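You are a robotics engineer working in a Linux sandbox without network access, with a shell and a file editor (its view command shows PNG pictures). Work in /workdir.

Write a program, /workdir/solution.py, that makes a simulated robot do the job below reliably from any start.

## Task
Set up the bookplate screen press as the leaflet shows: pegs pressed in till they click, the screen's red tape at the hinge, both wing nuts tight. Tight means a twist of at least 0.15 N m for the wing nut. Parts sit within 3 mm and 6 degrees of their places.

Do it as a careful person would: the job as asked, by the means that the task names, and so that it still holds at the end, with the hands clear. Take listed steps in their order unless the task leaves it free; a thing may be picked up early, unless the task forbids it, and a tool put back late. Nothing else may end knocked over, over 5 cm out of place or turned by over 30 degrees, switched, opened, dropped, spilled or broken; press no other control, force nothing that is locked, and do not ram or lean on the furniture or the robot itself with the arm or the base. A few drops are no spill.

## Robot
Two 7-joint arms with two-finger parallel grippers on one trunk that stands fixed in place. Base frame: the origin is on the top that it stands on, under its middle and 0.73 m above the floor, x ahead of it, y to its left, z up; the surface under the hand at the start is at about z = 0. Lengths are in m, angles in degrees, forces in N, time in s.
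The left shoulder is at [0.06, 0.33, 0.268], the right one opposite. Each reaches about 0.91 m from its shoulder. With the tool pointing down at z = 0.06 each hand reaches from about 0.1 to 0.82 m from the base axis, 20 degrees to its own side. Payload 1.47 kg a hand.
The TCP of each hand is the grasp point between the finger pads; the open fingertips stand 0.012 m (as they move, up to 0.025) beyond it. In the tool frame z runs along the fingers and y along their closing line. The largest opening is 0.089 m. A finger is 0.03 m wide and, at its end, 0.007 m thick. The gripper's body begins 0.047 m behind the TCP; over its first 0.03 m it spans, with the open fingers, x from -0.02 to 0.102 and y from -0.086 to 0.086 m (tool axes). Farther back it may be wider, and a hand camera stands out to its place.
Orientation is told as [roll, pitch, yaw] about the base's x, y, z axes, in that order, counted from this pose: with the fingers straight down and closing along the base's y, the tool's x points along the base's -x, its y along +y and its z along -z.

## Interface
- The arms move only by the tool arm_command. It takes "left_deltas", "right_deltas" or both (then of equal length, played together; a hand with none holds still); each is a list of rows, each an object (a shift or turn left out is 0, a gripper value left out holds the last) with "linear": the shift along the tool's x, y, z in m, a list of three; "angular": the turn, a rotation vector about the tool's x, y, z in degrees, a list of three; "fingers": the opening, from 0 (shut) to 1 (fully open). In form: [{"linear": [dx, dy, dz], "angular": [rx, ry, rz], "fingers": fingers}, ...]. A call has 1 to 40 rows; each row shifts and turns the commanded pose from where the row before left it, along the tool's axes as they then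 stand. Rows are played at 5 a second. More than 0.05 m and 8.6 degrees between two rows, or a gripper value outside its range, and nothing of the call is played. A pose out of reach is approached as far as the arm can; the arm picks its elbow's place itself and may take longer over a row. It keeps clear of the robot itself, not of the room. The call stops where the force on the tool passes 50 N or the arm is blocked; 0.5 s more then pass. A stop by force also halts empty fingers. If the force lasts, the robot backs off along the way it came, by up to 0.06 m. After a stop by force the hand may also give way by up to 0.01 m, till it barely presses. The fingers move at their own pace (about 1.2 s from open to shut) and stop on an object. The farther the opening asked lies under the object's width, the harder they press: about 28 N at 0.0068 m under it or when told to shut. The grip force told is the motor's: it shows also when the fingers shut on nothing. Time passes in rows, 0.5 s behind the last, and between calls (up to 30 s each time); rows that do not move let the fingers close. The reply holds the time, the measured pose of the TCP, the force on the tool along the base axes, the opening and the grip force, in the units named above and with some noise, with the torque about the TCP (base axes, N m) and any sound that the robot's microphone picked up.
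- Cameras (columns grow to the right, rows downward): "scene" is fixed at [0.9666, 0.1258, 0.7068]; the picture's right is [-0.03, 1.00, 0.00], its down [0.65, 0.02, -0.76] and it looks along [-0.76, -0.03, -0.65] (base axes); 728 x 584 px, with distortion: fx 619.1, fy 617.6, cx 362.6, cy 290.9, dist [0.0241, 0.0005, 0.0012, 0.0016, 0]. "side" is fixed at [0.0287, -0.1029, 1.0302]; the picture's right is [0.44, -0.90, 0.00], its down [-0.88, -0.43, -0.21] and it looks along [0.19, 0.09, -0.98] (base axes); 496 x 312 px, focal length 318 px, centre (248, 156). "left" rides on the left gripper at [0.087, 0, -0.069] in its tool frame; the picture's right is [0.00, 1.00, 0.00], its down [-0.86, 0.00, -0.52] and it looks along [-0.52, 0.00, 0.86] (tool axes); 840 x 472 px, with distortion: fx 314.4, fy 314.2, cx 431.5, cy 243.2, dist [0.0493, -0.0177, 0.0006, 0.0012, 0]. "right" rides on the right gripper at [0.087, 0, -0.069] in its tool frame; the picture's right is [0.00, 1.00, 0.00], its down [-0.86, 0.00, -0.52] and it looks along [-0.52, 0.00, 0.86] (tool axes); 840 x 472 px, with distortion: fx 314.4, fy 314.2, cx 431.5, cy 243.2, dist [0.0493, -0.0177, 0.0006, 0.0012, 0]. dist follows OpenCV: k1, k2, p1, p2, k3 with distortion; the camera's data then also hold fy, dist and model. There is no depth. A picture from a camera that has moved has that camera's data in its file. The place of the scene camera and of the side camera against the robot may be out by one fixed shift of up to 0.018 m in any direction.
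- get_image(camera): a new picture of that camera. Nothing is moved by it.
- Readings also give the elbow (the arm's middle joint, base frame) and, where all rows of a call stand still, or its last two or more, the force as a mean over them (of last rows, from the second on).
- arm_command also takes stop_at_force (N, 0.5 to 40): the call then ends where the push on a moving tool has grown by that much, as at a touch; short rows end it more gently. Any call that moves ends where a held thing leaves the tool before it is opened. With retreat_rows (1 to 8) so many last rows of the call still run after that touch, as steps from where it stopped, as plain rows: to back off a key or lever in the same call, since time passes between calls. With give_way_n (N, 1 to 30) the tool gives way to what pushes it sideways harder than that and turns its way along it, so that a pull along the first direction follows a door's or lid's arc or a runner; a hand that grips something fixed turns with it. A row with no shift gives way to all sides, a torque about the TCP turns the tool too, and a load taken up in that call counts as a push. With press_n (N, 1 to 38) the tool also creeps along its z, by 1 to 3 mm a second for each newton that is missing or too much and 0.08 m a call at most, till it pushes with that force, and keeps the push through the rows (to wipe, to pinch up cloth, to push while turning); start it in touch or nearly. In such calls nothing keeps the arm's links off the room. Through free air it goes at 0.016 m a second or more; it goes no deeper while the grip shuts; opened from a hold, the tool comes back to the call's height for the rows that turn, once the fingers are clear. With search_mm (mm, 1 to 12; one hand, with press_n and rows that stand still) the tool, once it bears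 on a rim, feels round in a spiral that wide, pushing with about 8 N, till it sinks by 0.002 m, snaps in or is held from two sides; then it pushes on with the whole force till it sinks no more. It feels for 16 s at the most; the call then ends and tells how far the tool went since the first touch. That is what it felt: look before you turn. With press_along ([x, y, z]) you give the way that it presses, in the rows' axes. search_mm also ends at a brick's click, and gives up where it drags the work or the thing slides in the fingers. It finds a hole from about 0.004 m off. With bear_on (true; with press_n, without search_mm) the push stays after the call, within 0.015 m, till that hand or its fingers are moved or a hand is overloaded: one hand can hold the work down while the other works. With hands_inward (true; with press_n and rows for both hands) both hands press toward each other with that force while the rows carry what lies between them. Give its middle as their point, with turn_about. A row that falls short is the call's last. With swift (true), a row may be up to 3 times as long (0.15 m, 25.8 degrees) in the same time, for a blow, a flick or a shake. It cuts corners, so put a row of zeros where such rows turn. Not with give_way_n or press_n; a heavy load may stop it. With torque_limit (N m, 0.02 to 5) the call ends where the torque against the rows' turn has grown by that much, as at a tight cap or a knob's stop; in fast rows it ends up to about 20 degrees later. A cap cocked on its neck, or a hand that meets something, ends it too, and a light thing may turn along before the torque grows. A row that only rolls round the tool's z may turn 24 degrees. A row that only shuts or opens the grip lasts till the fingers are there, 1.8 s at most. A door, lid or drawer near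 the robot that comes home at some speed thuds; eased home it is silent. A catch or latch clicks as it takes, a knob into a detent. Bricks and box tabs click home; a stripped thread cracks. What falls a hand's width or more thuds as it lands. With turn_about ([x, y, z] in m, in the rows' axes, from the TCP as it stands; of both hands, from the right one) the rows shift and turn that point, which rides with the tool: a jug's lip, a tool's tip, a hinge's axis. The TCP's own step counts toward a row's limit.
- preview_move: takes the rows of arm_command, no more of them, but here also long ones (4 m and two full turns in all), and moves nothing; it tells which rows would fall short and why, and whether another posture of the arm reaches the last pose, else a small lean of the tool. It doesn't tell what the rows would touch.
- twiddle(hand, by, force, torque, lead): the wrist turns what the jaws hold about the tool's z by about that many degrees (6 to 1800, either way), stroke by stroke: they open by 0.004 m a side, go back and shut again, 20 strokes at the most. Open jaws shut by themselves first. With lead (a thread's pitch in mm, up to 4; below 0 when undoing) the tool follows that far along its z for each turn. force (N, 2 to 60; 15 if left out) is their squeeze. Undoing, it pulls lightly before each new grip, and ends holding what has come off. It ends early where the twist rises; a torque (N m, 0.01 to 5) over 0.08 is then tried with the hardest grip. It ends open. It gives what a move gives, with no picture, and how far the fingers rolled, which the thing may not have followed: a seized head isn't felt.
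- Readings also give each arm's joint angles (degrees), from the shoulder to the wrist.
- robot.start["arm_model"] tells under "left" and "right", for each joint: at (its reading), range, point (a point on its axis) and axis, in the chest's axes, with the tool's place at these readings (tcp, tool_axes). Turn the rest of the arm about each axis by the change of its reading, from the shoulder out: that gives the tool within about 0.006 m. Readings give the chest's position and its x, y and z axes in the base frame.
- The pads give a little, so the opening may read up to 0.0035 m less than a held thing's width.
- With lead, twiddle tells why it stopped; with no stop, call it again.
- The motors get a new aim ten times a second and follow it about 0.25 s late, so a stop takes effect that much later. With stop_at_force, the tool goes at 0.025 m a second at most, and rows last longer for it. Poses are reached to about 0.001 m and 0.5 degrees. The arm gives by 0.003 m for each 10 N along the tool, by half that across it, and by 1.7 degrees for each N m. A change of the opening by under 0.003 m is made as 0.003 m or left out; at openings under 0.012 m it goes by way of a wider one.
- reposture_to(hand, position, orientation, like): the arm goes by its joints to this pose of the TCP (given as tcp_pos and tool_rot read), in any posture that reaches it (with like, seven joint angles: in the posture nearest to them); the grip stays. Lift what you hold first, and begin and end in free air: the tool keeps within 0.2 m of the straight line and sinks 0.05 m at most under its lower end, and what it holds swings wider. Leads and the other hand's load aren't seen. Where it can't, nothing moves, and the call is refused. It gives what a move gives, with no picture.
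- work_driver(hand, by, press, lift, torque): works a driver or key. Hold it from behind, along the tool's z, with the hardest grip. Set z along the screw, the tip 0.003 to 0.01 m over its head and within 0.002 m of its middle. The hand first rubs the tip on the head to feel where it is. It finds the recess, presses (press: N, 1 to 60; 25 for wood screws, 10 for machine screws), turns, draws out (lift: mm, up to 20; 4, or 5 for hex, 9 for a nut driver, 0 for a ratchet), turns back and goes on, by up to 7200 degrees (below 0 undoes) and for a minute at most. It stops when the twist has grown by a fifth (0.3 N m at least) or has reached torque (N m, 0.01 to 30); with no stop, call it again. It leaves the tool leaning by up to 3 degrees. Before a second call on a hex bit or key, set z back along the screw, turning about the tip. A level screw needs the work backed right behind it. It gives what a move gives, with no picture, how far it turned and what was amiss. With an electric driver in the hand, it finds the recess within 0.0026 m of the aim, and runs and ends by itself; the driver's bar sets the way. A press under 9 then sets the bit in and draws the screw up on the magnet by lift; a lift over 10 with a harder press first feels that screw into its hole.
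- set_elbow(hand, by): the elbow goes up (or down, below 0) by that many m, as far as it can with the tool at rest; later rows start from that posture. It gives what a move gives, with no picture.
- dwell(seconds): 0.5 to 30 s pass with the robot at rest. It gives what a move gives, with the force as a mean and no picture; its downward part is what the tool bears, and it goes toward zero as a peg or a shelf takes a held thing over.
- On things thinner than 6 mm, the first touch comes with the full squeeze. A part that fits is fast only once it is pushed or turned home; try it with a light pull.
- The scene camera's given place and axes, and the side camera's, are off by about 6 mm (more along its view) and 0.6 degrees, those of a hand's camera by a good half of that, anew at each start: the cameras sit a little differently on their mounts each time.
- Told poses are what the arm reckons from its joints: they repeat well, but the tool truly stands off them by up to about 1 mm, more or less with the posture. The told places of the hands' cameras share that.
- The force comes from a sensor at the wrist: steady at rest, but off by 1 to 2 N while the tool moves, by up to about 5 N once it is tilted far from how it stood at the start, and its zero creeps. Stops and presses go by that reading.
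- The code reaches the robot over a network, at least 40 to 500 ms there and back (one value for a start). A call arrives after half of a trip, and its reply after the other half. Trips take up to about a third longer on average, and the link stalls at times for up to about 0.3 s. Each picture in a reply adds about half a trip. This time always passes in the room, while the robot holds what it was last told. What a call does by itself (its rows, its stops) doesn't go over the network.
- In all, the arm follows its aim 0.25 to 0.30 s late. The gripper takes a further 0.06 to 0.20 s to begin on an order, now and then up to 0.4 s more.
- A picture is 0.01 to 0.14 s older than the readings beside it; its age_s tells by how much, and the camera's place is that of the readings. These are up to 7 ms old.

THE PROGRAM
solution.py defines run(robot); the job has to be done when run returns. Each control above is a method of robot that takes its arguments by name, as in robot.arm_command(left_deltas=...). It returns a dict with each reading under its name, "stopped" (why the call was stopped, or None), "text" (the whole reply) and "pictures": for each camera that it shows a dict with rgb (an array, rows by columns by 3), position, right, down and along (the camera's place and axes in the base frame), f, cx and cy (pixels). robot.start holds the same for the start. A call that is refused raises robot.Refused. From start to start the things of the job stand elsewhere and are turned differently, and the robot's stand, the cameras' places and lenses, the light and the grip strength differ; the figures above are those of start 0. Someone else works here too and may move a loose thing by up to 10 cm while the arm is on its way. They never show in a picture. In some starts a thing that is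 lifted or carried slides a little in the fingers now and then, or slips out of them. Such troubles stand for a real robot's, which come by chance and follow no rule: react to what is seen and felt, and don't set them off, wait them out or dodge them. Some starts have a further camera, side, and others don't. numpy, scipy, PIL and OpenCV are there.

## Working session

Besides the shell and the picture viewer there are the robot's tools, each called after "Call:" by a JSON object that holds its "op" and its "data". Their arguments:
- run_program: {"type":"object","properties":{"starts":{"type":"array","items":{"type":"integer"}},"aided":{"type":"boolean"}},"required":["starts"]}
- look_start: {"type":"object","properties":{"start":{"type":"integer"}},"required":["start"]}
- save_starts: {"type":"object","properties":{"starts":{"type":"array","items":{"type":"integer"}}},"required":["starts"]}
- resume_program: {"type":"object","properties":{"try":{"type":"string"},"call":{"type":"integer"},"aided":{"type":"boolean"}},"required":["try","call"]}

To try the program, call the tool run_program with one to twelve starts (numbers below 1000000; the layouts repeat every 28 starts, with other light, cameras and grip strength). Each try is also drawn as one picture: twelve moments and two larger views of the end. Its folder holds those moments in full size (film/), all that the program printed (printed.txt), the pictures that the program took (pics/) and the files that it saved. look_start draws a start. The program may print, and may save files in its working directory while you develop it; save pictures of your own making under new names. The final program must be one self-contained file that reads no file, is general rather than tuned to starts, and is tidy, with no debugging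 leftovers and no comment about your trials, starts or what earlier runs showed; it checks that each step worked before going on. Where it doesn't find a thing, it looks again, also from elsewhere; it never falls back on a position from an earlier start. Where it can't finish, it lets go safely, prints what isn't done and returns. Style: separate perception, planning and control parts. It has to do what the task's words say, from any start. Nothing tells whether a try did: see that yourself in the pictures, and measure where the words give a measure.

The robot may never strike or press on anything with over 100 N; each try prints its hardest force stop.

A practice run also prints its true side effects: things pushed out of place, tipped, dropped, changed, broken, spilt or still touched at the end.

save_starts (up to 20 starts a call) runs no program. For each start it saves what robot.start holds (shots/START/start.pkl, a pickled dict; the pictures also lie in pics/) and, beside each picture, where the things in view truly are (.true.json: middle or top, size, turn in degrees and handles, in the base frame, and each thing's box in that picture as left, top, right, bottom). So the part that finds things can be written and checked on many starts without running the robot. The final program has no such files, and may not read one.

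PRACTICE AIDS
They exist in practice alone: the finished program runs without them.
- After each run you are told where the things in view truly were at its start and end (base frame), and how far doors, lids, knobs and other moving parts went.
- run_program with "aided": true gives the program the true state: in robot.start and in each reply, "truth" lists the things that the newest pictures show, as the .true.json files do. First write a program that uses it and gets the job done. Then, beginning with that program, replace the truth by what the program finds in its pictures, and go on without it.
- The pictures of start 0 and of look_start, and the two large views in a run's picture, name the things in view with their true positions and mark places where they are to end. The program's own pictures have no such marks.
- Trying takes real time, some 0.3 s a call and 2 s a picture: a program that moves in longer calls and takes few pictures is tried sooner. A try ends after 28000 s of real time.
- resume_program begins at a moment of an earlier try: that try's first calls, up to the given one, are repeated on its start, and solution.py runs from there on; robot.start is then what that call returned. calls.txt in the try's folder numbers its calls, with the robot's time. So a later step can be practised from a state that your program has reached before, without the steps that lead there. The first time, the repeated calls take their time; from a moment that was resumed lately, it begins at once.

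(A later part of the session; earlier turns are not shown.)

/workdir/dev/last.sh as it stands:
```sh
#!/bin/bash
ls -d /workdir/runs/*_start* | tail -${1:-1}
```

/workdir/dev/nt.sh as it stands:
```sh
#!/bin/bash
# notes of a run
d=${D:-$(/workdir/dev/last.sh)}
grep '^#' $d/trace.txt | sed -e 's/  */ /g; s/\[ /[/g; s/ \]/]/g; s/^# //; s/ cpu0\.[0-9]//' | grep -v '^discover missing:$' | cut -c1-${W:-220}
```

```bash
cd /workdir; cat src/20_perception.py src/22_fit.py
```

```text
# ======================================================================================
# Perception
# ======================================================================================

EDGE_STEP = 0.03

# Ranges of hue, saturation and value, with the press board as white.
PAINTS = {"yellow": ((42, 62), (0.55, 1), (0.3, 9)),
          "black": ((0, 360), (0, 0.45), (0, 0.3)),
          "red": ((345, 372), (0.35, 1), (0.25, 9)),
          "teal": ((180, 205), (0.25, 1), (0.2, 9)),
          "blue": ((206, 235), (0.25, 1), (0.2, 9)),
          "white": ((0, 360), (0, 0.18), (0.55, 9)),
          "steel": ((0, 360), (0, 0.22), (0.25, 9)),
          "pine": ((30, 48), (0.25, 0.62), (0.7, 9)),
          "beech": ((17, 33), (0.35, 1), (0.15, 9)),
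          "orange": ((17, 38), (0.62, 1), (0.2, 9))}


@dataclass
class Camera:
    """What is known of a hand camera beyond its told data.

    The mount is its offset from its told place (shift and rotation vector); white is the colour
    in which it shows the press board.
    """
    mount: np.ndarray = field(default_factory=lambda: np.zeros(6))
    white: np.ndarray = field(default_factory=lambda: np.full(3, 180.0))


class View:
    """A picture of a hand camera with the geometry to measure in it.

    robot lists the blocks of the robot's other parts as they stood at that moment.
    """

    def __init__(self, picture, tool, opening, camera, robot=()):
        self.rgb = picture["rgb"]
        axes = np.array([picture["right"], picture["down"], picture["along"]]).T
        self.told = rigid(Rotation.from_matrix(axes).as_matrix(), picture["position"])
        self.focus = np.array([picture["f"], picture.get("fy", picture["f"])])
        self.middle = np.array([picture["cx"], picture["cy"]])
        self.lens = np.array(picture.get("dist", np.zeros(5)), float)
        self.tool, self.opening, self.camera = tool, opening, camera
        self.robot = list(robot)
        self.remount(camera.mount)

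    def remount(self, mount):
        self.pose = self.told @ nudge(mount)

    @property
    def eye(self):
        return self.pose[:3, 3]

    def project(self, points):
        local = (np.asarray(points) - self.eye) @ self.pose[:3, :3]
        flat = np.clip(local[..., :2] / np.maximum(local[..., 2:], MM), -30, 30)
        x, y = flat[..., 0], flat[..., 1]
        k1, k2, p1, p2, k3 = self.lens
        square = np.minimum(x * x + y * y, 3.0)
        radial = 1 + square * (k1 + square * (k2 + square * k3))
        bent = np.stack([x * radial + 2 * p1 * x * y + p2 * (square + 2 * x * x),
                         y * radial + 2 * p2 * x * y + p1 * (square + 2 * y * y)], -1)
        return bent * self.focus + self.middle

    def rays(self, pixels):
        bent = (np.reshape(pixels, (-1, 1, 2)) - self.middle) / self.focus
        flat = cv2.undistortPoints(bent, np.eye(3), self.lens).reshape(-1, 2)
        return np.c_[flat, np.ones(len(flat))] @ self.pose[:3, :3].T

    def ground(self, pixels, height):
        """Where the lines of sight of some pixels meet a level plane."""
        rays = self.rays(pixels)
        return self.eye + rays * ((height - self.eye[2]) / rays[:, 2:])

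    def sample(self, image, points):
        """Looks up a grid of points in an image of this view; outside it reads zero."""
        return look_up(image, self.project(points))

    def cover(self, solids, grow=0):
        """The mask of the pixels that some convex solids cover."""
        mask = np.zeros(self.rgb.shape[:2], np.uint8)
        shares = np.linspace(0, 1, 9)[:, None, None, None]
        for corners in solids:
            if len(corners) <= 8:
                corners = (corners * shares + corners[:, None] * (1 - shares)).reshape(-1, 3)
            corners = corners[(corners - self.eye) @ self.pose[:3, 2] > 0.01]
            if len(corners) > 2:
                hull = cv2.convexHull(np.int32(self.project(corners) * 8))
                cv2.fillConvexPoly(mask, hull, 1, shift=3)
        return cv2.dilate(mask, disc(grow)) if grow else mask

    @cached_property
    def free(self):
        """The mask of the pixels that the own hand leaves free."""
        hand = finger_boxes(self.opening) + HAND_BOXES[:1]
        mask = 1 - self.cover([transform(self.tool, corners) for corners in hand], 3)
        return np.float32(np.pad(mask[3:-3, 3:-3], 3))

    def shows(self, points, blocks=()):
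        """Which points are in the picture and not hidden by the hand or by some blocks."""
        if not len(points):
            return np.zeros(0, bool)
        shown = self.sample(self.free, points[None])[0] > 0.99
        for block in blocks:
            shown &= ~block.hides(points, self.eye)
        return shown

    @cached_property
    def tones(self):
        """The picture, a little smoothed, with the dark tones spread out."""
        return cv2.GaussianBlur(np.float32(self.rgb / self.camera.white) ** 0.7, (0, 0), 0.6)

    @cached_property
    def edges(self):
        """How sharp an edge runs through each pixel, as a vector at twice its normal's angle."""
        dx, dy = (cv2.Scharr(self.tones, -1, *order) / 32 for order in ((1, 0), (0, 1)))
        doubled = np.dstack([(dx * dx - dy * dy).sum(2), (2 * dx * dy).sum(2)])
        return doubled / (np.linalg.norm(doubled, axis=2, keepdims=True) + EDGE_STEP ** 2)

    @cached_property
    def paints(self):
        """A mask for each paint."""
        balanced = cv2.GaussianBlur(np.float32(self.rgb / self.camera.white), (0, 0), 0.7)
        hue, saturation, value = cv2.split(cv2.cvtColor(balanced, cv2.COLOR_RGB2HSV))
        return {name: np.uint8(((hue - hues[0]) % 360 <= hues[1] - hues[0])
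                                 & (saturations[0] <= saturation) & (saturation <= saturations[1])
                                 & (values[0] <= value) & (value <= values[1]))
                for name, (hues, saturations, values) in PAINTS.items()}


def look_up(image, pixels):
    """Reads an image at a grid of pixels; outside it reads zero."""
    return cv2.remap(np.asarray(image, np.float32), np.float32(pixels), None, cv2.INTER_LINEAR)


def disc(radius):
    return cv2.getStructuringElement(cv2.MORPH_ELLIPSE, (2 * radius + 1,) * 2)


def level_grid(middle, half, pitch):
    """A level, square grid of points; rows run along x, columns along y."""
    ticks = np.arange(-round(half / pitch), round(half / pitch) + 1) * pitch
    x, y = np.meshgrid(ticks, ticks, indexing="ij")
    return np.stack([x, y, 0 * x], -1) + middle


def ring_match(view, grid, pitch):
    """How well the surroundings of each grid point look like one of the board's printed rings."""
    radii = np.linalg.norm(level_grid(np.zeros(3), 12 * MM, pitch), axis=2)
    pattern = 1 - np.exp(-((radii - RING_RADIUS) / (1.1 * MM + 0.3 * pitch)) ** 2)
    pattern[radii < 3 * MM] = 0
    patch = cv2.copyMakeBorder(view.sample(view.rgb[..., 2], grid), *[len(radii) // 2] * 4,
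                               cv2.BORDER_REPLICATE)
    return cv2.matchTemplate(patch, pattern.astype(np.float32), cv2.TM_CCOEFF_NORMED)


def spot_board(view):
    """The rough pose of the empty board from the pattern of its rings, or None."""
    pitch = 1 * MM
    grid = level_grid(np.r_[view.eye[:2], BOARD_TOP], 0.33, pitch)
    match = ring_match(view, grid, pitch) * (view.sample(view.free, grid) > 0.99)
    match = np.clip(cv2.dilate(match, disc(2)) - 0.3, 0, 0.35)
    middle, best = RINGS.mean(0) * (1, 1, 0), (0, None)
    for yaw in range(-40, 41, 2):
        steps = np.rint(transform(turn("z", yaw), RINGS - middle)[:, :2] / pitch).astype(int)
        total = cv2.blur(sum(np.roll(match, -step, (0, 1)) for step in steps), (3, 3))
        if total.max() > best[0]:
            place = grid.reshape(-1, 3)[total.argmax()] * (1, 1, 0)
            best = (total.max(), shift(*place) @ turn("z", yaw) @ shift(*-middle))
    return best[1] if best[0] > 1.1 else None


def measure_ring(view, guess):
    """The pixel of the middle of the ring near a point, or None."""
    pitch = 0.5 * MM
    grid = level_grid(guess, 24 * MM, pitch)
    match = ring_match(view, grid, pitch)
    if match.max() < 0.55:
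        return None
    middle = grid.reshape(-1, 3)[match.argmax()].copy()
    angles = np.linspace(0, 2 * np.pi, 48, endpoint=False)
    spokes = np.c_[np.cos(angles), np.sin(angles), 0 * angles]
    radii = RING_RADIUS + np.linspace(-3, 3, 61) * MM
    for _ in range(3):
        profiles = view.sample(view.rgb[..., 2], middle + spokes[:, None] * radii[:, None])
        ink = np.percentile(profiles, 80, axis=1)[:, None] - profiles
        ink = np.maximum(ink - 0.25 * ink.max(1, keepdims=True), 1e-6)
        found = (ink * radii).sum(1) / ink.sum(1)
        design = spokes + (0, 0, 1)
        circle = np.linalg.lstsq(design, found, rcond=None)[0]
        middle[:2] += circle[:2]
    return view.project(middle) if np.std(design @ circle - found) < 0.3 * MM else None


def calibrate(camera, views, board):
    """Finds a camera's mount and white from several views of the empty board.

    Returns the board's pose as this camera's arm reckons it, or None if the views do not agree.
    """
    sightings = [(view, ring, pixel) for view in views for ring in RINGS
                 if (pixel := measure_ring(view, transform(board, ring))) is not None]
    if len(sightings) < 12:
        return None
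    spreads = np.array([4 * MM] * 3 + [0.01] * 3 + [0.05, 0.05, 1 * MM, 0.1])

    def moved(values):
        return board @ nudge(np.r_[values[6:9], 0, 0, values[9]])

    def misses(values):
        for view in views:
            view.remount(values[:6])
        errors = [view.project(transform(moved(values), ring)) - pixel
                  for view, ring, pixel in sightings]
        return np.r_[np.ravel(errors) / 0.4, values / spreads]

    solution = least_squares(misses, np.zeros(10), x_scale=spreads, loss="soft_l1")
    if np.median(np.abs(misses(solution.x))) > 2:
        return None
    camera.mount, board = solution.x[:6], moved(solution.x)
    blank = transform(board, level_grid((-0.16, -0.02, BOARD_TOP), 20 * MM, 2 * MM))
    colours = np.concatenate([view.sample(view.rgb, blank) for view in views])
    camera.white = np.median(colours, axis=(0, 1))
    return board


class Sketch:
    """How a shape at some pose would look in a view, given the blocks that may hide it."""

    def __init__(self, view, shape, pose, others=()):
        self.view, self.shape, self.pose, self.others = view, shape, pose, others
        self.eye = transform(invert(pose), view.eye)
        drawn = shape.outline(self.eye)
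        self.drawn = drawn[self._shown(shape.points[drawn])]
        self.points = transform(pose, shape.points[self.drawn])
        self.pixels = view.project(self.points)
        ahead = view.project(self.points + MM * shape.tangents[self.drawn] @ pose[:3, :3].T)
        along = ahead - self.pixels
        lengths = np.linalg.norm(along, axis=1) + 1e-9
        self.along = along / lengths[:, None]
        self.across = self.along[:, ::-1] * (1, -1)
        self.weights = lengths / lengths.max(initial=1e-9)
        self.share = len(self.drawn) / max(1, len(drawn))

    def _shown(self, points):
        return self.view.shows(transform(self.pose, points), self.others)

    def _moved(self, points, shifts):
        """Pixels of some points, for each of several small shifts."""
        pixels = self.view.project(points + np.vstack([np.zeros(3), MM * np.eye(3)])[:, None])
        return pixels[0] + np.tensordot(shifts / MM, pixels[1:] - pixels[0], 1)

    def edge_match(self, shifts=np.zeros((1, 3)), edges=None):
        """For each shift of the shape, how well its outline lies on edges of the picture."""
        if not len(self.points):
            return np.zeros(len(shifts))
        x, y = self.across.T
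        wanted = np.c_[x * x - y * y, 2 * x * y] * (self.weights / self.weights.sum())[:, None]
        found = look_up(self.view.edges if edges is None else edges,
                        self._moved(self.points, shifts))
        return found.reshape(len(shifts), -1) @ wanted.ravel()

    def paint_match(self, shifts=np.zeros((1, 3))):
        """For each shift of the shape, the share of its surface that has the right colour."""
        total, count = np.zeros(len(shifts)), 0
        for paint, dabs in self.shape.dabs.items():
            dabs = dabs[~self.shape.hides(dabs, self.eye)]
            dabs = dabs[self._shown(dabs)]
            if len(dabs):
                pixels = self._moved(transform(self.pose, dabs), shifts)
                total += look_up(self.view.paints[paint], pixels).sum(1) / len(dabs) ** 0.5
                count += len(dabs) ** 0.5
        return total / max(1, count)

    def edge_offsets(self, reach):
        """How far across the outline the picture's edge lies at each point, and how clear it is."""
        ticks = np.arange(-np.ceil(4 * reach) - 2, np.ceil(4 * reach) + 3) / 2
        lines = self.pixels[:, None] + self.across[:, None] * ticks[:, None]
        tones = sum(look_up(self.view.tones, lines + side * self.along[:, None])
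                    for side in (-1, 0, 1)) / 3
        slopes, ticks = np.linalg.norm(tones[:, 2:] - tones[:, :-2], axis=2), ticks[1:-1]
        before, at, after, ticks = slopes[:, :-2], slopes[:, 1:-1], slopes[:, 2:], ticks[1:-1]
        clear = at ** 2 / (at ** 2 + EDGE_STEP ** 2) * ((at >= before) & (at > after))
        best = (clear * at ** 0.3 * np.exp(-0.5 * (ticks / reach) ** 2)).argmax(1)
        before, at, after, clear = (rows[np.arange(len(best)), best]
                                    for rows in (before, at, after, clear))
        fraction = (after - before) / np.maximum(8 * at - 4 * (before + after), 1e-6)
        return ticks[best] + fraction, clear

    def equations(self, tries, reach):
        """How each of some poses moves the outline's points, how they should move, and weights."""
        moved = self.view.project([transform(pose, self.shape.points[self.drawn]) for pose in tries])
        offsets, clear = self.edge_offsets(reach)
        return (((moved - self.pixels) * self.across).sum(2).T, offsets,
                clear * self.weights * min(2, 150 / len(offsets)))


@dataclass
class Fit:
    """A pose of a shape with how well its edges and its colours agree with the pictures."""
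    pose: np.ndarray
    edge: float
    paint: float
    share: float

    @property
    def score(self):
        return (self.edge + 0.5 * self.paint) * min(1.0, 0.5 + self.share)

    def convinces(self, kind, expected=False):
        """Whether a thing of that kind is there; colour counts for less where it is expected."""
        return (self.edge > kind.clarity and self.paint > (0.05 if expected else 0.3)
                and self.share > 0.4)


class Fitter:
    """Fits a shape that is somewhere near a pose to some views, with blocks that may hide it."""

    def __init__(self, shape, near, views, blocks=(), span=10 * MM):
        self.shape, self.views, self.span = shape, views, span
        self.middle = transform(near, shape.middle)
        self.hiders = []
        for view in views:
            line = np.linspace(self.middle, view.eye, 30)
            self.hiders.append([block for block in [*blocks, *view.robot]
                                if block.distance(line).min() < shape.radius + span + 10 * MM])

    def sketches(self, pose):
        return [Sketch(view, self.shape, pose, hiders)
                for view, hiders in zip(self.views, self.hiders)]

    def judge(self, pose):
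        sketches = self.sketches(pose)
        shares = np.array([sketch.share for sketch in sketches]) + 1e-9
        matches = [(sketch.edge_match()[0], sketch.paint_match()[0]) for sketch in sketches]
        return Fit(pose, *np.average(matches, axis=0, weights=shares), shares.max())

    def refine(self, pose, spreads, axes=np.eye(3), reach=3.0):
        """Moves the shape till its outline lies on the edges that are within reach (pixels).

        The spreads tell how far it may shift (mm) along and turn (degrees) about the given axes.
        """
        frame = rigid(axes, transform(pose, self.shape.middle))
        units = np.array(spreads) * np.repeat([MM, np.radians(1)], 3)
        inside, values = invert(frame) @ pose, np.zeros(6)
        for reach in np.geomspace(reach, 0.9, 6):
            pose, *tries = [frame @ nudge((values + 0.01 * step) * units) @ inside
                            for step in np.vstack([np.zeros(6), np.eye(6)])]
            rows = [sketch.equations(tries, reach) for sketch in self.sketches(pose)
                    if len(sketch.points) > 5]
            if not rows:
                break
            moves, offsets, weights = map(np.concatenate, zip(*rows))
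            slopes, step = moves / 0.01, np.zeros(6)
            for scale in (reach, 0.6 * reach, 0.4 * reach, 0.4 * reach):
                trust = weights / (1 + ((offsets - slopes @ step) / scale) ** 2)
                step = np.linalg.solve(slopes.T * trust @ slopes + np.eye(6),
                                       slopes.T * trust @ offsets - values)
            values += step
        return self.judge(frame @ nudge(values * units) @ inside)

    def search(self, guesses, spreads, axes=np.eye(3), keep=4):
        """The best fit among some poses, each of which may be off by the span along two axes."""
        blur = max(1 * MM, 0.05 * self.shape.radius)
        shifts = level_grid(np.zeros(3), self.span, max(blur, self.span / 12))
        shifts = shifts.reshape(-1, 3) @ axes.T
        widths = [blur * view.focus[0] / np.linalg.norm(view.eye - self.middle)
                  for view in self.views]
        fields = [cv2.GaussianBlur(view.edges, (0, 0), width)
                  for view, width in zip(self.views, widths)]
        ranked = []
        for pose in guesses:
            sketches = self.sketches(pose)
            scores = sum(sketch.share * (sketch.edge_match(shifts, edges)
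                                         + 0.5 * sketch.paint_match(shifts))
                         for sketch, edges in zip(sketches, fields))
            scores /= sum(sketch.share for sketch in sketches) + 0.05
            ranked.append((scores.max(), shift(*shifts[scores.argmax()]) @ pose))
        starts = []
        for _, pose in sorted(ranked, key=lambda entry: -entry[0]):
            if len(starts) < keep and all(np.any(np.greater(gap(pose, other), (10 * MM, 24)))
                                          for other in starts):
                starts.append(pose)
        return max((self.refine(pose, spreads, axes, max(3, *widths)) for pose in starts),
                   key=lambda fit: fit.score)
```

```bash
cd /workdir; cat src/24_bench.py; cat dev/lib2.py dev/rec.py
```

```text
BOARD_CLARITY = 0.25


def locate_leaflet(views, board):
    """The leaflet's pose, from the border of its pale face against the table."""
    def contrast(poses, inner, outer):
        total = np.zeros(len(poses))
        points = np.array([transform(pose @ LEAFLET_LEAN, np.r_[inner, outer]) for pose in poses])
        for view in views:
            pale, free = (view.sample(mask, points).reshape(len(poses), 2, -1)
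                          for mask in (view.paints["steel"], view.free))
            total += ((pale[:, 0] - pale[:, 1]) * free.min(1)).sum(1)
        return poses[total.argmax()]

    def lower_edge(z):
        return box([0], range(-120, 121, 10), [z])

    def side_edges(y):
        return box([0], (-y, y), range(5, 120, 6))

    half = LEAFLET_HALF_WIDTH / MM
    pose = contrast([board @ at(x) @ turn("z", yaw) for x in range(40, 110) for yaw in range(-5, 6)],
                    lower_edge(3), lower_edge(-2))
    return contrast([pose @ at(y=y) for y in range(-130, 131)],
                    side_edges(half - 3), side_edges(half + 3))


@dataclass(eq=False)
class Thing:
    """A thing, where it was last seen, how clearly, in which views and on what level.

    A part on the press has a seat and is fast once it needs no more pressing or turning; its pose
    is in the board's frame.
    """
    kind: Kind
    pose: np.ndarray
    score: float = 0.0
    views: list = ()
    floor: float = 0.0
    seat: np.ndarray = None
    fast: bool = False

    @property
    def height(self):
        """How far it stands above its seat."""
        return self.pose[2, 3] - self.seat[2, 3]

    @property
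    def middle(self):
        return transform(self.pose, self.kind.shape.middle)

    @property
    def blocks(self):
        return self.kind.shape.blocks(self.pose)

    def overlaps(self, other):
        """Whether two things take the same room, so that one of them must be a mistake."""
        sizes = self.kind.shape.radius, other.kind.shape.radius
        alike = bool(self.kind.seats) == bool(other.kind.seats)
        return alike and max(sizes) < 2.5 * min(sizes) and (
            np.linalg.norm((self.middle - other.middle)[:2]) < 0.6 * max(sizes))


def fit_resting(kind, sight, views, span, others, floor=0.0):
    """The best fit of a thing that rests somehow on a line of sight, given by two points."""
    guesses = []
    for rest in kind.rests:
        middle = transform(shift(z=floor) @ rest, kind.shape.middle)
        place = sight[0] + (sight[1] - sight[0]) * (middle - sight[0])[2] / (sight[1] - sight[0])[2]
        period = kind.period if slant(rest) < 1 else 360
        guesses += [shift(*place) @ turn("z", yaw) @ shift(*-middle) @ shift(z=floor) @ rest
                    for yaw in range(0, max(1, period - 9), 10)]
    middles = np.array([transform(pose, kind.shape.middle) for pose in guesses])
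    depths = np.min([block.distance(middles) for block in others], axis=0)
    guesses = [pose for pose, depth in zip(guesses, depths) if depth > min(0, depths.max() - MM)]
    return Fitter(kind.shape, guesses[0], views, others, span).search(guesses, kind.spreads)


def fit_load(view, load, height_known=False):
    """Where a held part is in the tool frame now; it may have slid or swung between the pads.

    One picture does not tell a shift along the line of sight, so the part is taken to have slid
    downward unless its height is known from a touch.
    """
    pose, shape = view.tool @ load.pose, load.kind.shape
    axes = turn("z", heading(view.tool, 1) - 90)[:3, :3]
    spreads = (2, 1, 0.2, 0.5, 3, 0.5) if height_known else (0.5, 1, 2, 0.5, 3, 0.5)
    fitter = Fitter(shape, pose, [view])
    fit = fitter.refine(pose, np.minimum(spreads, (2, 1, 2, 0.5, 0.7, 0.5)), axes)
    grip = rigid(axes, transform(view.tool, (0, 0, finger_reach(load.width) - 5 * MM)))
    slides = np.arange(-3, 13, 1.5)[:, None] * MM * (axes[:, 0] if height_known else (0, 0, -1))
    guesses = [shift(*slide) @ grip @ turn("y", swing) @ invert(grip) @ pose
               for slide in slides for swing in range(-30, 31, 6)]

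    def belief(fit):
        return fit.score - min(0.2, 0.015 * gap(fit.pose, pose)[1])

    slid = fitter.refine(max(map(fitter.judge, guesses), key=belief).pose, spreads, axes)
    return invert(view.tool) @ (slid if belief(slid) > belief(fit) + 0.05 else fit).pose


def fit_offered(views, kind, pose):
    """Where a part is that one hand holds out, from views of both hands."""
    fitter = Fitter(kind.shape, pose, views, span=6 * MM)
    fit = fitter.refine(pose, (1, 1, 1, 2, 2, 2), reach=4)
    found = fitter.search([pose], (3, 3, 3, 5, 5, 5), views[-1].pose[:3, :3])
    return (found if found.score > fit.score + 0.08 else fit).pose


class Bench:
    """What is known of the press, of the things round it and of the room.

    Till the board is found, the leaflet and the wall cover all the places where they may stand.
    """
    SEARCH_ORDER = [SCREEN, PLATEN, JAW, YELLOW_PEG, BLACK_PEG, RACK, JAW_REST, SPACER, NUT,
                    SQUEEGEE]

    def __init__(self, free_to_y):
        self.board, self.loose, self.fitted = None, [], []
        self.leaflet = leaflet_blocks(shift(0.46), 0.5)
        self.walls = [Block.around(shift(0.37, free_to_y), box((0, 600), (-400, 0), (0, 900)))]

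    def set_board(self, board):
        """Lays out the room round the board, which stands at the same place in it at first."""
        self.board, self.table = board, board
        self.leaflet = leaflet_blocks(board @ at(55), 0.29)
        self.walls = [Block.around(board, box((-40, 600), (-1000, -600), (0, 900))),
                      Block.around(board, box((270, 600), (-900, 900), (0, 900)))]
        grid = transform(board, level_grid((-0.15, 0, 8 * MM), 0.6, 25 * MM)).reshape(-1, 3)
        self.grid = grid[self.inset(grid) > 0]
        self.seen = np.zeros(len(self.grid))

    def inset(self, points):
        """How far some points lie inside the table's edge."""
        local = transform(invert(self.table), points)[:, :2]
        return np.minimum(local - TABLE_TOP.min(0)[:2], TABLE_TOP.max(0)[:2] - local).min(1)

    def fitted_blocks(self, but=None):
        return [block for part in self.fitted if part is not but
                for block in part.kind.shape.blocks(self.board @ part.pose)]

    def press_blocks(self, but=None):
        return [] if self.board is None else BOARD.blocks(self.board) + self.fitted_blocks(but)

    def loose_blocks(self, but=None):
        return [block for thing in self.loose if thing is not but for block in thing.blocks]

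    def blocks(self, but=None):
        """Everything that stands on the table."""
        return MAST + self.leaflet + self.press_blocks(but) + self.loose_blocks(but)

    def known(self, kind):
        return [thing for thing in self.loose if thing.kind is kind]

    def part_in(self, seat):
        return next((part for part in self.fitted if part.seat is seat), None)

    def missing(self, kind):
        """How many things of a kind are neither on the press nor known to lie somewhere."""
        return max(1, len(kind.seats)) - sum(t.kind is kind for t in self.loose + self.fitted)

    def doubt(self, place):
        """Marks the surroundings of a place as wanting a new look."""
        away = np.linalg.norm((self.grid - place)[:, :2], axis=1)
        self.seen = np.where(away < 0.16, np.minimum(self.seen, 6 * (away - 0.16)), self.seen)

    def next_to_see(self, reachable):
        """The middle of the patch of open table that most wants a look; it then counts as tried."""
        bare = np.min([block.distance(self.grid) for block in self.blocks() + self.walls], 0) > 0
        want = np.exp(-2 * self.seen) * bare * reachable(self.grid)
        near = np.linalg.norm(self.grid[:, None, :2] - self.grid[:, :2], axis=2) < 0.08
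        best = ((near @ want) * np.sqrt(want)).argmax()
        self.seen += 0.3 * near[best]
        return self.grid[best]

    def measure_board(self, views, blocks=()):
        """The board's pose as the arm that took some close views reckons it there, or None."""
        fitter = Fitter(BOARD, self.board, views, [*self.fitted_blocks(), *self.loose_blocks(),
                                                   *blocks], span=25 * MM)
        spreads = (2, 2, 0.7, 0.15, 0.15, 0.7)
        fit = max((fitter.refine(self.board, spreads, reach=reach) for reach in (3, 8)),
                  key=lambda fit: fit.edge)
        if fit.edge < BOARD_CLARITY:
            fit = fitter.search([self.board @ turn("z", yaw) for yaw in range(-6, 7, 3)], spreads)
        if fit.edge < BOARD_CLARITY:
            return None
        self.board = shift(*fit.pose[:2, 3]) @ turn("z", heading(fit.pose))
        return fit.pose

    def inspect(self, part, view):
        """Measures a part that was set into its seat; tells whether it is there."""
        kind, seat, board = part.kind, part.seat, self.measure_board([view])
        if board is None:
            return False
        fitter = Fitter(kind.shape, board @ seat, [view], self.blocks(but=part))
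        turns = range(0, 180, 10) if kind is NUT else [0]
        guesses = [board @ seat @ shift(z=height) @ turn("z", yaw)
                   for height in np.arange(0, kind.play + MM, 1.5 * MM) for yaw in turns]
        best = sorted(map(fitter.judge, guesses), key=lambda fit: -fit.score)[:3]
        fit = max((fitter.refine(guess.pose, (0.5, 0.5, 1.5, 1, 1, 3), reach=2.5) for guess in best),
                  key=lambda fit: fit.score)
        if not fit.convinces(kind, expected=True):
            return False
        part.pose = invert(board) @ fit.pose
        return True

    def remeasure(self, thing, view):
        """Measures a thing anew in a close view; tells whether it is still there."""
        kind, others = thing.kind, self.blocks(but=thing)
        close = Fitter(kind.shape, thing.pose, [view], others)
        sight, span = (view.eye, thing.middle), 0.4 * kind.shape.radius + 4 * MM
        views = [view, *thing.views]
        joint = max(Fitter(kind.shape, thing.pose, views, others).refine(thing.pose, kind.spreads),
                    fit_resting(kind, sight, views, span, others, thing.floor),
                    key=lambda fit: fit.score)
        fit = close.refine(joint.pose, np.minimum(kind.spreads, (2, 2, 0.5, 2, 2, 4)))
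        alone = fit_resting(kind, sight, [view], span, others, thing.floor)
        if alone.score > fit.score + 0.15:
            fit, views = alone, [view]
        if not fit.convinces(kind, expected=True):
            self.forget(thing)
            return False
        thing.pose, thing.score, thing.views = fit.pose, fit.score, views[:2]
        return True

    def forget(self, thing):
        self.loose.remove(thing)
        self.doubt(thing.middle)

    def review(self, view):
        """Forgets the things that a view should show and does not; then looks for missing ones."""
        for thing in list(self.loose):
            if view.shows(thing.middle[None])[0] and np.linalg.norm(view.eye - thing.middle) < 0.4:
                fitter = Fitter(thing.kind.shape, thing.pose, [view], self.blocks(but=thing))
                fit = fitter.refine(thing.pose, thing.kind.spreads, reach=5)
                if fit.share > 0.7 and fit.score < 0.55 * thing.score:
                    self.forget(thing)
        self.discover([view])

    def discover(self, views):
        """Looks in some views for all the things that are missing."""
        for by_colour in (True, False):
            for kind in self.SEARCH_ORDER:
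                if self.missing(kind):
                    self._discover(kind, views, by_colour)
        for view in views:
            closeness = np.minimum(1, (0.27 / np.linalg.norm(self.grid - view.eye, axis=1)) ** 2)
            self.seen += closeness * view.shows(self.grid, self.blocks() + view.robot)

    def _discover(self, kind, views, by_colour):
        radius, blocks, found = kind.shape.radius, self.blocks(), []
        seeds = sorted((seed for view in views for seed in self._seeds(kind, view, by_colour)),
                       key=lambda seed: seed[0] + 0.2 * seed[1])
        for _, misfit, place, view in seeds[:12]:
            if all(np.linalg.norm((thing.middle - place)[:2]) > radius or thing.score < 1
                   for thing in found):
                witnesses = sorted((v for v in views if v is not view and v.shows(place[None])[0]),
                                   key=lambda v: np.linalg.norm(v.eye - place))[:1]
                fit = fit_resting(kind, (view.eye, place), [view] + witnesses,
                                  (0.4 + misfit) * radius + 2 * MM, blocks)
                if fit.convinces(kind):
                    found.append(Thing(kind, fit.pose, fit.score * min(1.0, fit.share + 0.2),
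                                       [view] + witnesses))
        for thing in sorted(found, key=lambda thing: -thing.score):
            rivals = [other for other in self.loose if other.overlaps(thing)]
            if self.missing(kind) and all(other.score < thing.score for other in rivals):
                self.loose = [other for other in self.loose if other not in rivals] + [thing]

    def _seeds(self, kind, view, by_colour):
        """Places of patches in a view that no known thing explains and that have the right size."""
        on_furniture = by_colour and kind.seats
        covers = (MAST + self.leaflet + self.press_blocks() + view.robot
                  + [block for thing in self.loose if thing.kind.seats or not on_furniture
                     for block in thing.blocks])
        unexplained = (np.uint8(view.free) & view.cover([transform(self.table, TABLE_TOP)])
                       & (1 - view.cover([block.corners for block in covers], 3)))
        mask = view.paints[kind.paint] if by_colour else np.linalg.norm(view.edges, axis=2) > 0.5
        mask = cv2.morphologyEx(np.uint8(mask) & unexplained, cv2.MORPH_CLOSE, disc(3))
        height = transform(kind.rests[0], kind.shape.middle)[2]
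        for contour in cv2.findContours(mask, cv2.RETR_EXTERNAL, cv2.CHAIN_APPROX_SIMPLE)[0]:
            if len(contour) > 3:
                rim = np.float32(view.ground(contour.astype(float), height)[:, :2])
                middle, sides, _ = cv2.minAreaRect(rim)
                size = np.hypot(*sides) / (2 * kind.shape.radius)
                if 0.4 < size < 1.9 and min(sides) > 0.15 * kind.shape.radius:
                    place = np.r_[middle, height]
                    yield np.linalg.norm(view.eye - place), abs(size - 1), place, view
exec(open('/workdir/dev/lib.py').read())
CAL=pickle.load(open('/workdir/dev/cal.pkl','rb'))
def cviews(d):
    cams={h:Camera(*CAL[(d,h)][:2]) for h in('left','right') if (d,h) in CAL}
    ok=set(cams); cams={h:cams.get(h,Camera()) for h in('left','right')}
    V,_=views(d,cams); return [v for v in V if v.side in ok]
def facing(v,P,size,px):
    d=np.array(P)-v.eye; d/=np.linalg.norm(d); a=np.cross(d,[0,0,1.])
    a=a/np.linalg.norm(a) if np.linalg.norm(a)>0.1 else -v.pose[:3,0]; b=np.cross(d,a)
    t=(np.arange(px)-(px-1)/2)*size/px
    return np.array(P)+t[None,:,None]*a+t[:,None,None]*b
def crop(v,P,size,px,im=None):
    return np.clip(v.sample(v.rgb if im is None else im,facing(v,P,size,px)),0,255).astype(np.uint8)
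def alltruth(V):
    T={}
    for v in V:
        for t in v.truth: T.setdefault((t['name'],tuple(np.round(np.array(t['centre'][:2])/.008))),t)
    out=[]
    for t in T.values():
        if not any(o['name']==t['name'] and np.linalg.norm(np.subtract(o['centre'],t['centre']))<.006 for o in out): out.append(t)
    return out
def overlay(v,shape,pose,size,px,others=(),P=None,dots=True):
    P=transform(pose,shape.middle) if P is None else np.array(P); g=facing(v,P,size,px); im=np.clip(cv2.remap(np.float32(v.rgb*(190/v.camera.white)),np.float32(v.project(g)),None,cv2.INTER_CUBIC),0,255).astype(np.uint8)
    if not dots: return im
    sk=Sketch(v,shape,pose,others); a=(g[0,1]-g[0,0]); b=(g[1,0]-g[0,0]); d=P-v.eye; Q=sk.points-v.eye; Q=Q*((d@d)/(Q@d))[:,None]-d
    uv=np.c_[Q@a/(a@a),Q@b/(b@b)]+(px-1)/2
    for p in uv: cv2.circle(im,tuple(np.int32(p*16).tolist()),10,(0,255,0),-1,cv2.LINE_AA,4)
    return im
def partviews(d):
    G={}
    for v in cviews(d):
        if v.tag[0]=='part': G.setdefault((v.tag[1],tuple(v.tag[2])),[]).append(v)
    return [(k[0],[t for t in alltruth(V) if t['name']==k[0] and np.linalg.norm(np.subtract(t['centre'],k[1]))<.004],V) for k,V in G.items()]

# ---------------- dev only
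import pickle, time, traceback, os
np.set_printoptions(precision=1,suppress=True,linewidth=200)
class Rec:
    def __init__(s,robot): s.r=robot; s.start=robot.start; s.Refused=robot.Refused; s.log=[]; s.last=robot.start; s.n=0; s.tag=''; s.calls=[]; s.truth=None
    def __getattr__(s,name):
        def call(**k):
            s.n+=1; r=getattr(s.r,name)(**k)
            if name=='get_image':
                h=k['camera']; p=dict(r['pictures'][h]); p['png']=cv2.imencode('.png',p.pop('rgb'))[1]
                p.update(tag=s.tag,n=s.n,hand=h,read={a:v for a,v in s.last.items() if a not in('pictures','text','truth','arm_model')},truth=r.get('truth')); s.log.append(p); s.truth=r.get('truth')
                s.calls.append(f"{s.n} PIC {h[0]} #{len(s.log)-1}")
            elif name!='preview_move':
                s.last=r
                h=k.get('hand') or ('left' if 'left_deltas' in k else 'right' if 'right_deltas' in k else None) or getattr(s,'h','left'); s.h=h
                ex={a:(v[-70:] if isinstance(v,str) else v) for a,v in r.items() if not (a.startswith('left_') or a.startswith('right_') or a.startswith('stopped in') or a in('text','truth','pictures','chest position','chest axes','t','stops so far') or 'joints allow' in a or 'mean' in a or name=='set_elbow') and v is not None}
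                opt={a:v for a,v in k.items() if 'deltas' not in a and a not in('hand','position','orientation','like','seconds','by')}
                s.calls.append(f"{s.n} {r['t']} {name[:5]} {h[0]} {len(k.get(h+'_deltas',[]))} {opt} p{np.array(r[h+'_tcp_pos'])*1e3} r{r[h+'_tool_rot']} F{r[h+'_force']} M{r[h+'_moment']} w{r[h+'_grip_width']*1e3:.1f}/{r[h+'_finger_force']} q{np.round(r[h+'_joint angles']).astype(int)} {ex}")
            else: s.calls.append(f"{s.n} preview {r['text'][:150]}")
            return r
        return call
    def note(s,*a): s.calls.append('# '+' '.join(map(str,a)))
    def save(s): pickle.dump(s.log,open('log.pkl','wb')); open('trace.txt','w').write('\n'.join(s.calls)+'\n')
```

```bash
cd /workdir; D=runs/025_start29 dev/nt.sh | sed -n '/STEP 8/,$p' | cut -c1-200
```

```text
STEP 8 jaw 1
PICK jaw [126.4 26.2 6.6] right cost1.0 slant37 open38
remeasure jaw True [-1.3 0.5 -0.4][-1. -1.8 -0.5] sc1.22>1.35 TRUE d[0.5 -0.7 0.6] y31.0 t23 cpu1.3
fit_load jaw (False,) [-0.1 0.2 0.][0. 0.3 -0.1] TRUE d[0. -0. 0.4] y-90.0 t0
measure_board [-0.7 -0.1 0.3][0. -0. -0.3] [456.3 79.8 0.3] h-0.2 s0.0 e0.68
lower limit5.0 above0.6 off[0.4 0.4] F[0.3 -0.6 5.1] click0
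measure_board [0.2 -0.1 0.4][0. -0. -0.] [456.5 79.7 0.4] h-0.2 s0.0 e0.69
inspect jaw True [0.2 0.4 1.][0. -0.3 0.1] TRUE d[-0.1 0.3 1.] y-90.0 t0
STATE 8 call 521
STEP 9 jaw 2
PICK jaw [127. 414.4 5.] left cost2.4 slant45 open53
remeasure jaw True [0.7 -0.3 0.2][0.2 -0.2 -0.] sc1.21>1.18 TRUE d[-0.6 -0.1 0.4] y-113.0 t23 cpu1.1
PRINT jaw 2: the fingers touched something on their way to the jaw
PICK jaw [127.4 413.9 5.4] left cost2.5 slant45 open65
remeasure jaw True [0.2 0.3 0.][-0. -0.4 -1.7] sc1.18>1.04 TRUE d[-0.2 0.2 0.6] y-113.0 t23 cpu1.6
PRINT jaw 2: the fingers touched something on their way to the jaw
PICK jaw [127.8 414.2 5.6] left cost2.8 slant45 open73
remeasure jaw True [0.3 0.1 0.][-0.1 0.1 0.1] sc1.04>1.18 TRUE d[0.1 0.2 0.7] y-113.0 t23 cpu1.5
LAYDOWN
lower limit2.0 above-0.3 off[0.1 -0.1] F[0.1 1.2 6.2] click0
remeasure jaw True [-8.1 -4.9 3.][17.4 0.4 37.3] sc0.00>1.21 TRUE d[2. 0.3 0.4] y-159.0 t23
forget jaw rest [256.8 300.7 13.1]
PICK jaw [151. 64.3 5.4] right cost0.3 slant9 open38
remeasure jaw True [0.1 -1.7 0.7][-0.6 0.7 4.2] sc1.21>1.41 TRUE d[-0.2 -0.1 1.] y-159.0 t23 cpu1.0
fit_load jaw (False,) [0.1 0.3 -0.2][0.1 0.6 -0.] TRUE d[-0.3 0.2 0.7] y-91.0 t1
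measure_board [0. -0. -0.][0. 0. 0.1] [456.5 79.7 -0.] h-0.0 s0.0 e0.78
lower limit5.0 above1.0 off[0.4 0.] F[-0.2 -0.3 6.7] click0
measure_board [0.6 -0.2 0.3][-0. -0. -0.1] [457.1 79.5 0.3] h-0.2 s0.0 e0.77
inspect jaw True [-0.2 -0.5 1.][0.5 -0.3 1.] TRUE d[-0.1 0.1 1.] y-89.0 t0
STATE 9 call 627
STEP 10 spacer 1
PICK spacer [203.8 -180.1 4.8] left cost0.0 slant0 open30
remeasure spacer True [1.1 -0.5 -1.1][0.1 0. -1.7] sc1.34>1.23 TRUE d[-1.2 0.5 -1.3] y143.0 t0
fit_load spacer (False,) [-0.2 -0.2 1.][0.2 0.2 -0.] TRUE d[-1.2 -0.5 0.5] y-171.0 t0
measure_board [-0.8 0.2 0.8][-0. 0. 0.3] [456.3 79.7 0.8] h0.1 s0.0 e0.71
lower limit5.0 above-0.1 off[0.4 -0.2] F[-0.1 1. 5.8] click0
measure_board [0.1 0.2 0.7][-0.1 0. 0.] [456.4 79.9 0.7] h0.2 s0.1 e0.72
inspect spacer True [0.3 0.1 -0.2][0.2 0.2 0.] TRUE d[-0.4 -0.1 -0.7] y-171.0 t0
STATE 10 call 673
STEP 11 spacer 2
PICK spacer [228.8 -75.7 4.5] left cost0.0 slant0 open30
remeasure spacer True [1.4 -1. 0.2][-0.1 0.1 0.7] sc1.39>1.27 TRUE d[-0.8 -0.7 -0.3] y1.0 t0
fit_load spacer (False,) [0.1 -0.4 0.4][-0.1 0.1 0.] TRUE d[-0.2 -0.8 0.2] y1.0 t0
measure_board [-0.3 0.1 0.4][-0. 0. -0.] [456.1 80. 0.4] h0.1 s0.0 e0.66
lower limit5.0 above0.5 off[0.1 0.3] F[0.6 0.7 5.8] click0
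measure_board [0.2 0.1 0.3][-0. 0. -0.] [456.3 80.1 0.3] h0.1 s0.0 e0.69
inspect spacer True [0.4 -0.3 0.1][0.2 0.2 0.] TRUE d[-0.1 -0.3 -0.4] y1.0 t0
STATE 11 call 712
STEP 12 wing nut 1
PICK wing nut [444.7 -142.6 7.] left cost0.0 slant0 open50
forget wing nut [444.7 -142.6 7.]
remeasure wing nut False [0. 0. 0.][0. 0. 0.] sc0.99>0.99 TRUE d[-52.3 42.4 -0.] y143.0 t90
discover wing nut[497. -185. 7.]0.78 missing:
PICK wing nut [497.4 -184.5 7.] left cost0.7 slant0 open50
remeasure wing nut True [-1.1 -0.2 -0.4][0.1 3.9 0.2] sc0.78>0.90 TRUE d[0.3 1. -0.1] y143.0 t90
PICK wing nut [497.3 -184. 6.9] left cost1.1 slant15 open47
forget wing nut [497.3 -184. 6.9]
remeasure wing nut False [0. 0. 0.][0. 0. 0.] sc0.90>0.90 TRUE d[0.3 1. -0.1] y143.0 t90
discover missing:wing nut cpu1.7
PICK wing nut [525. -169.9 7.] left cost0.1 slant0 open50
remeasure wing nut True [-1.4 0.1 2.1][-0.1 -0.3 -0.2] sc0.92>1.04 TRUE d[0.2 1.5 0.2] y68.0 t90
discover wing nut[495. -183. 7.]0.81 missing:
PICK wing nut [495.5 -183.4 7.] left cost0.4 slant0 open50
remeasure wing nut True [0.5 0.4 0.1][0.1 6.5 0.2] sc0.81>0.84 TRUE d[-0.2 0.6 0.3] y143.0 t90
PRINT wing nut 1: the fingers did not close on the wing nut
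PICK wing nut [496.8 -184.4 7.3] left cost1.0 slant0 open50
remeasure wing nut True [6.3 -0.4 6.7][-0.2 -49.3 -0.1] sc0.84>0.89 TRUE d[0.3 -0.8 -0.] y108.0 t90
PICK wing nut [494.3 -186.8 7.] left cost0.2 slant0 open50
remeasure wing nut True [-2.2 0.7 -0.1][0. 10.4 0.1] sc0.89>0.97 TRUE d[0.5 -0.3 0.7] y108.0 t90
PRINT wing nut 1: the fingers did not close on the wing nut
PICK wing nut [494.5 -186.3 7.7] left cost2.0 slant0 open50
remeasure wing nut True [-3.3 -0.4 0.6][0. -0.9 -0.1] sc0.97>0.90 TRUE d[0.5 0.6 0.3] y103.0 t90
PRINT wing nut 1: the fingers did not close on the wing nut
PICK wing nut [492.5 -183.4 7.3] right cost1.3 slant30 open26
forget wing nut [492.5 -183.4 7.3]
remeasure wing nut False [0. 0. 0.][0. 0. 0.] sc0.90>0.90 TRUE d[1.5 -3.4 0.3] y98.0 t90
discover wing nut[297. -237. 7.]0.59 missing: cpu1.4
PICK wing nut [527.2 -168.5 7.2] left cost0.1 slant0 open50
remeasure wing nut True [-0.1 0.2 -0.2][-0. -0.1 -0.1] sc1.04>1.04 TRUE d[0.3 1.3 0.4] y68.0 t90
PRINT wing nut 1: the fingers touched something on their way to the wing nut
PICK wing nut [527.3 -168.7 7.4] left cost2.1 slant0 open50
remeasure wing nut True [0.1 -0. 0.1][-0.1 -0.2 -0.] sc1.04>1.05 TRUE d[0.2 1.4 0.4] y68.0 t90
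PRINT wing nut 1: the fingers touched something on their way to the wing nut
PICK wing nut [527.2 -168.6 7.4] left cost0.8 slant15 open33
remeasure wing nut True [0.1 0.8 -0.7][-0. 0.4 0.] sc1.05>1.09 TRUE d[-0.2 0.8 1.1] y68.0 t90
PRINT wing nut 1: the fingers did not close on the wing nut
PICK wing nut [526.8 -169.2 8.1] left cost0.8 slant15 open33
forget wing nut [526.8 -169.2 8.1]
remeasure wing nut False [0. 0. 0.][0. 0. 0.] sc1.09>1.09 TRUE d[-1.2 -3.2 1.1] y-12.0 t90
discover wing nut[492. -181. 7.]0.74 missing:
PICK wing nut [491.7 -181. 7.] left cost0.0 slant0 open50
remeasure wing nut True [-0.9 -0.1 -0.3][-0. 3.2 0.3] sc0.74>0.95 TRUE d[1. 0.4 -0.1] y97.0 t90
PRINT wing nut 1: the fingers did not close on the wing nut
PICK wing nut [492. -180.6 6.9] left cost0.7 slant0 open50
remeasure wing nut True [0.3 -0. 3.1][0. -20.4 -0.3] sc0.95>0.92 TRUE d[-1.2 -0.1 -0.1] y93.0 t90
PICK wing nut [488.8 -178.1 6.9] left cost0.0 slant0 open50
remeasure wing nut True [-3.6 0.5 -1.2][0.1 15.4 0.1] sc0.92>1.00 TRUE d[0.4 0.7 0.3] y93.0 t90
PICK wing nut [490.4 -177.3 7.3] left cost0.4 slant0 open50
remeasure wing nut True [1.9 0.7 1.1][-0.2 -11.1 0.2] sc1.00>0.89 TRUE d[-0.5 0.5 1.] y93.0 t90
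PRINT wing nut 1: the fingers did not close on the wing nut
```

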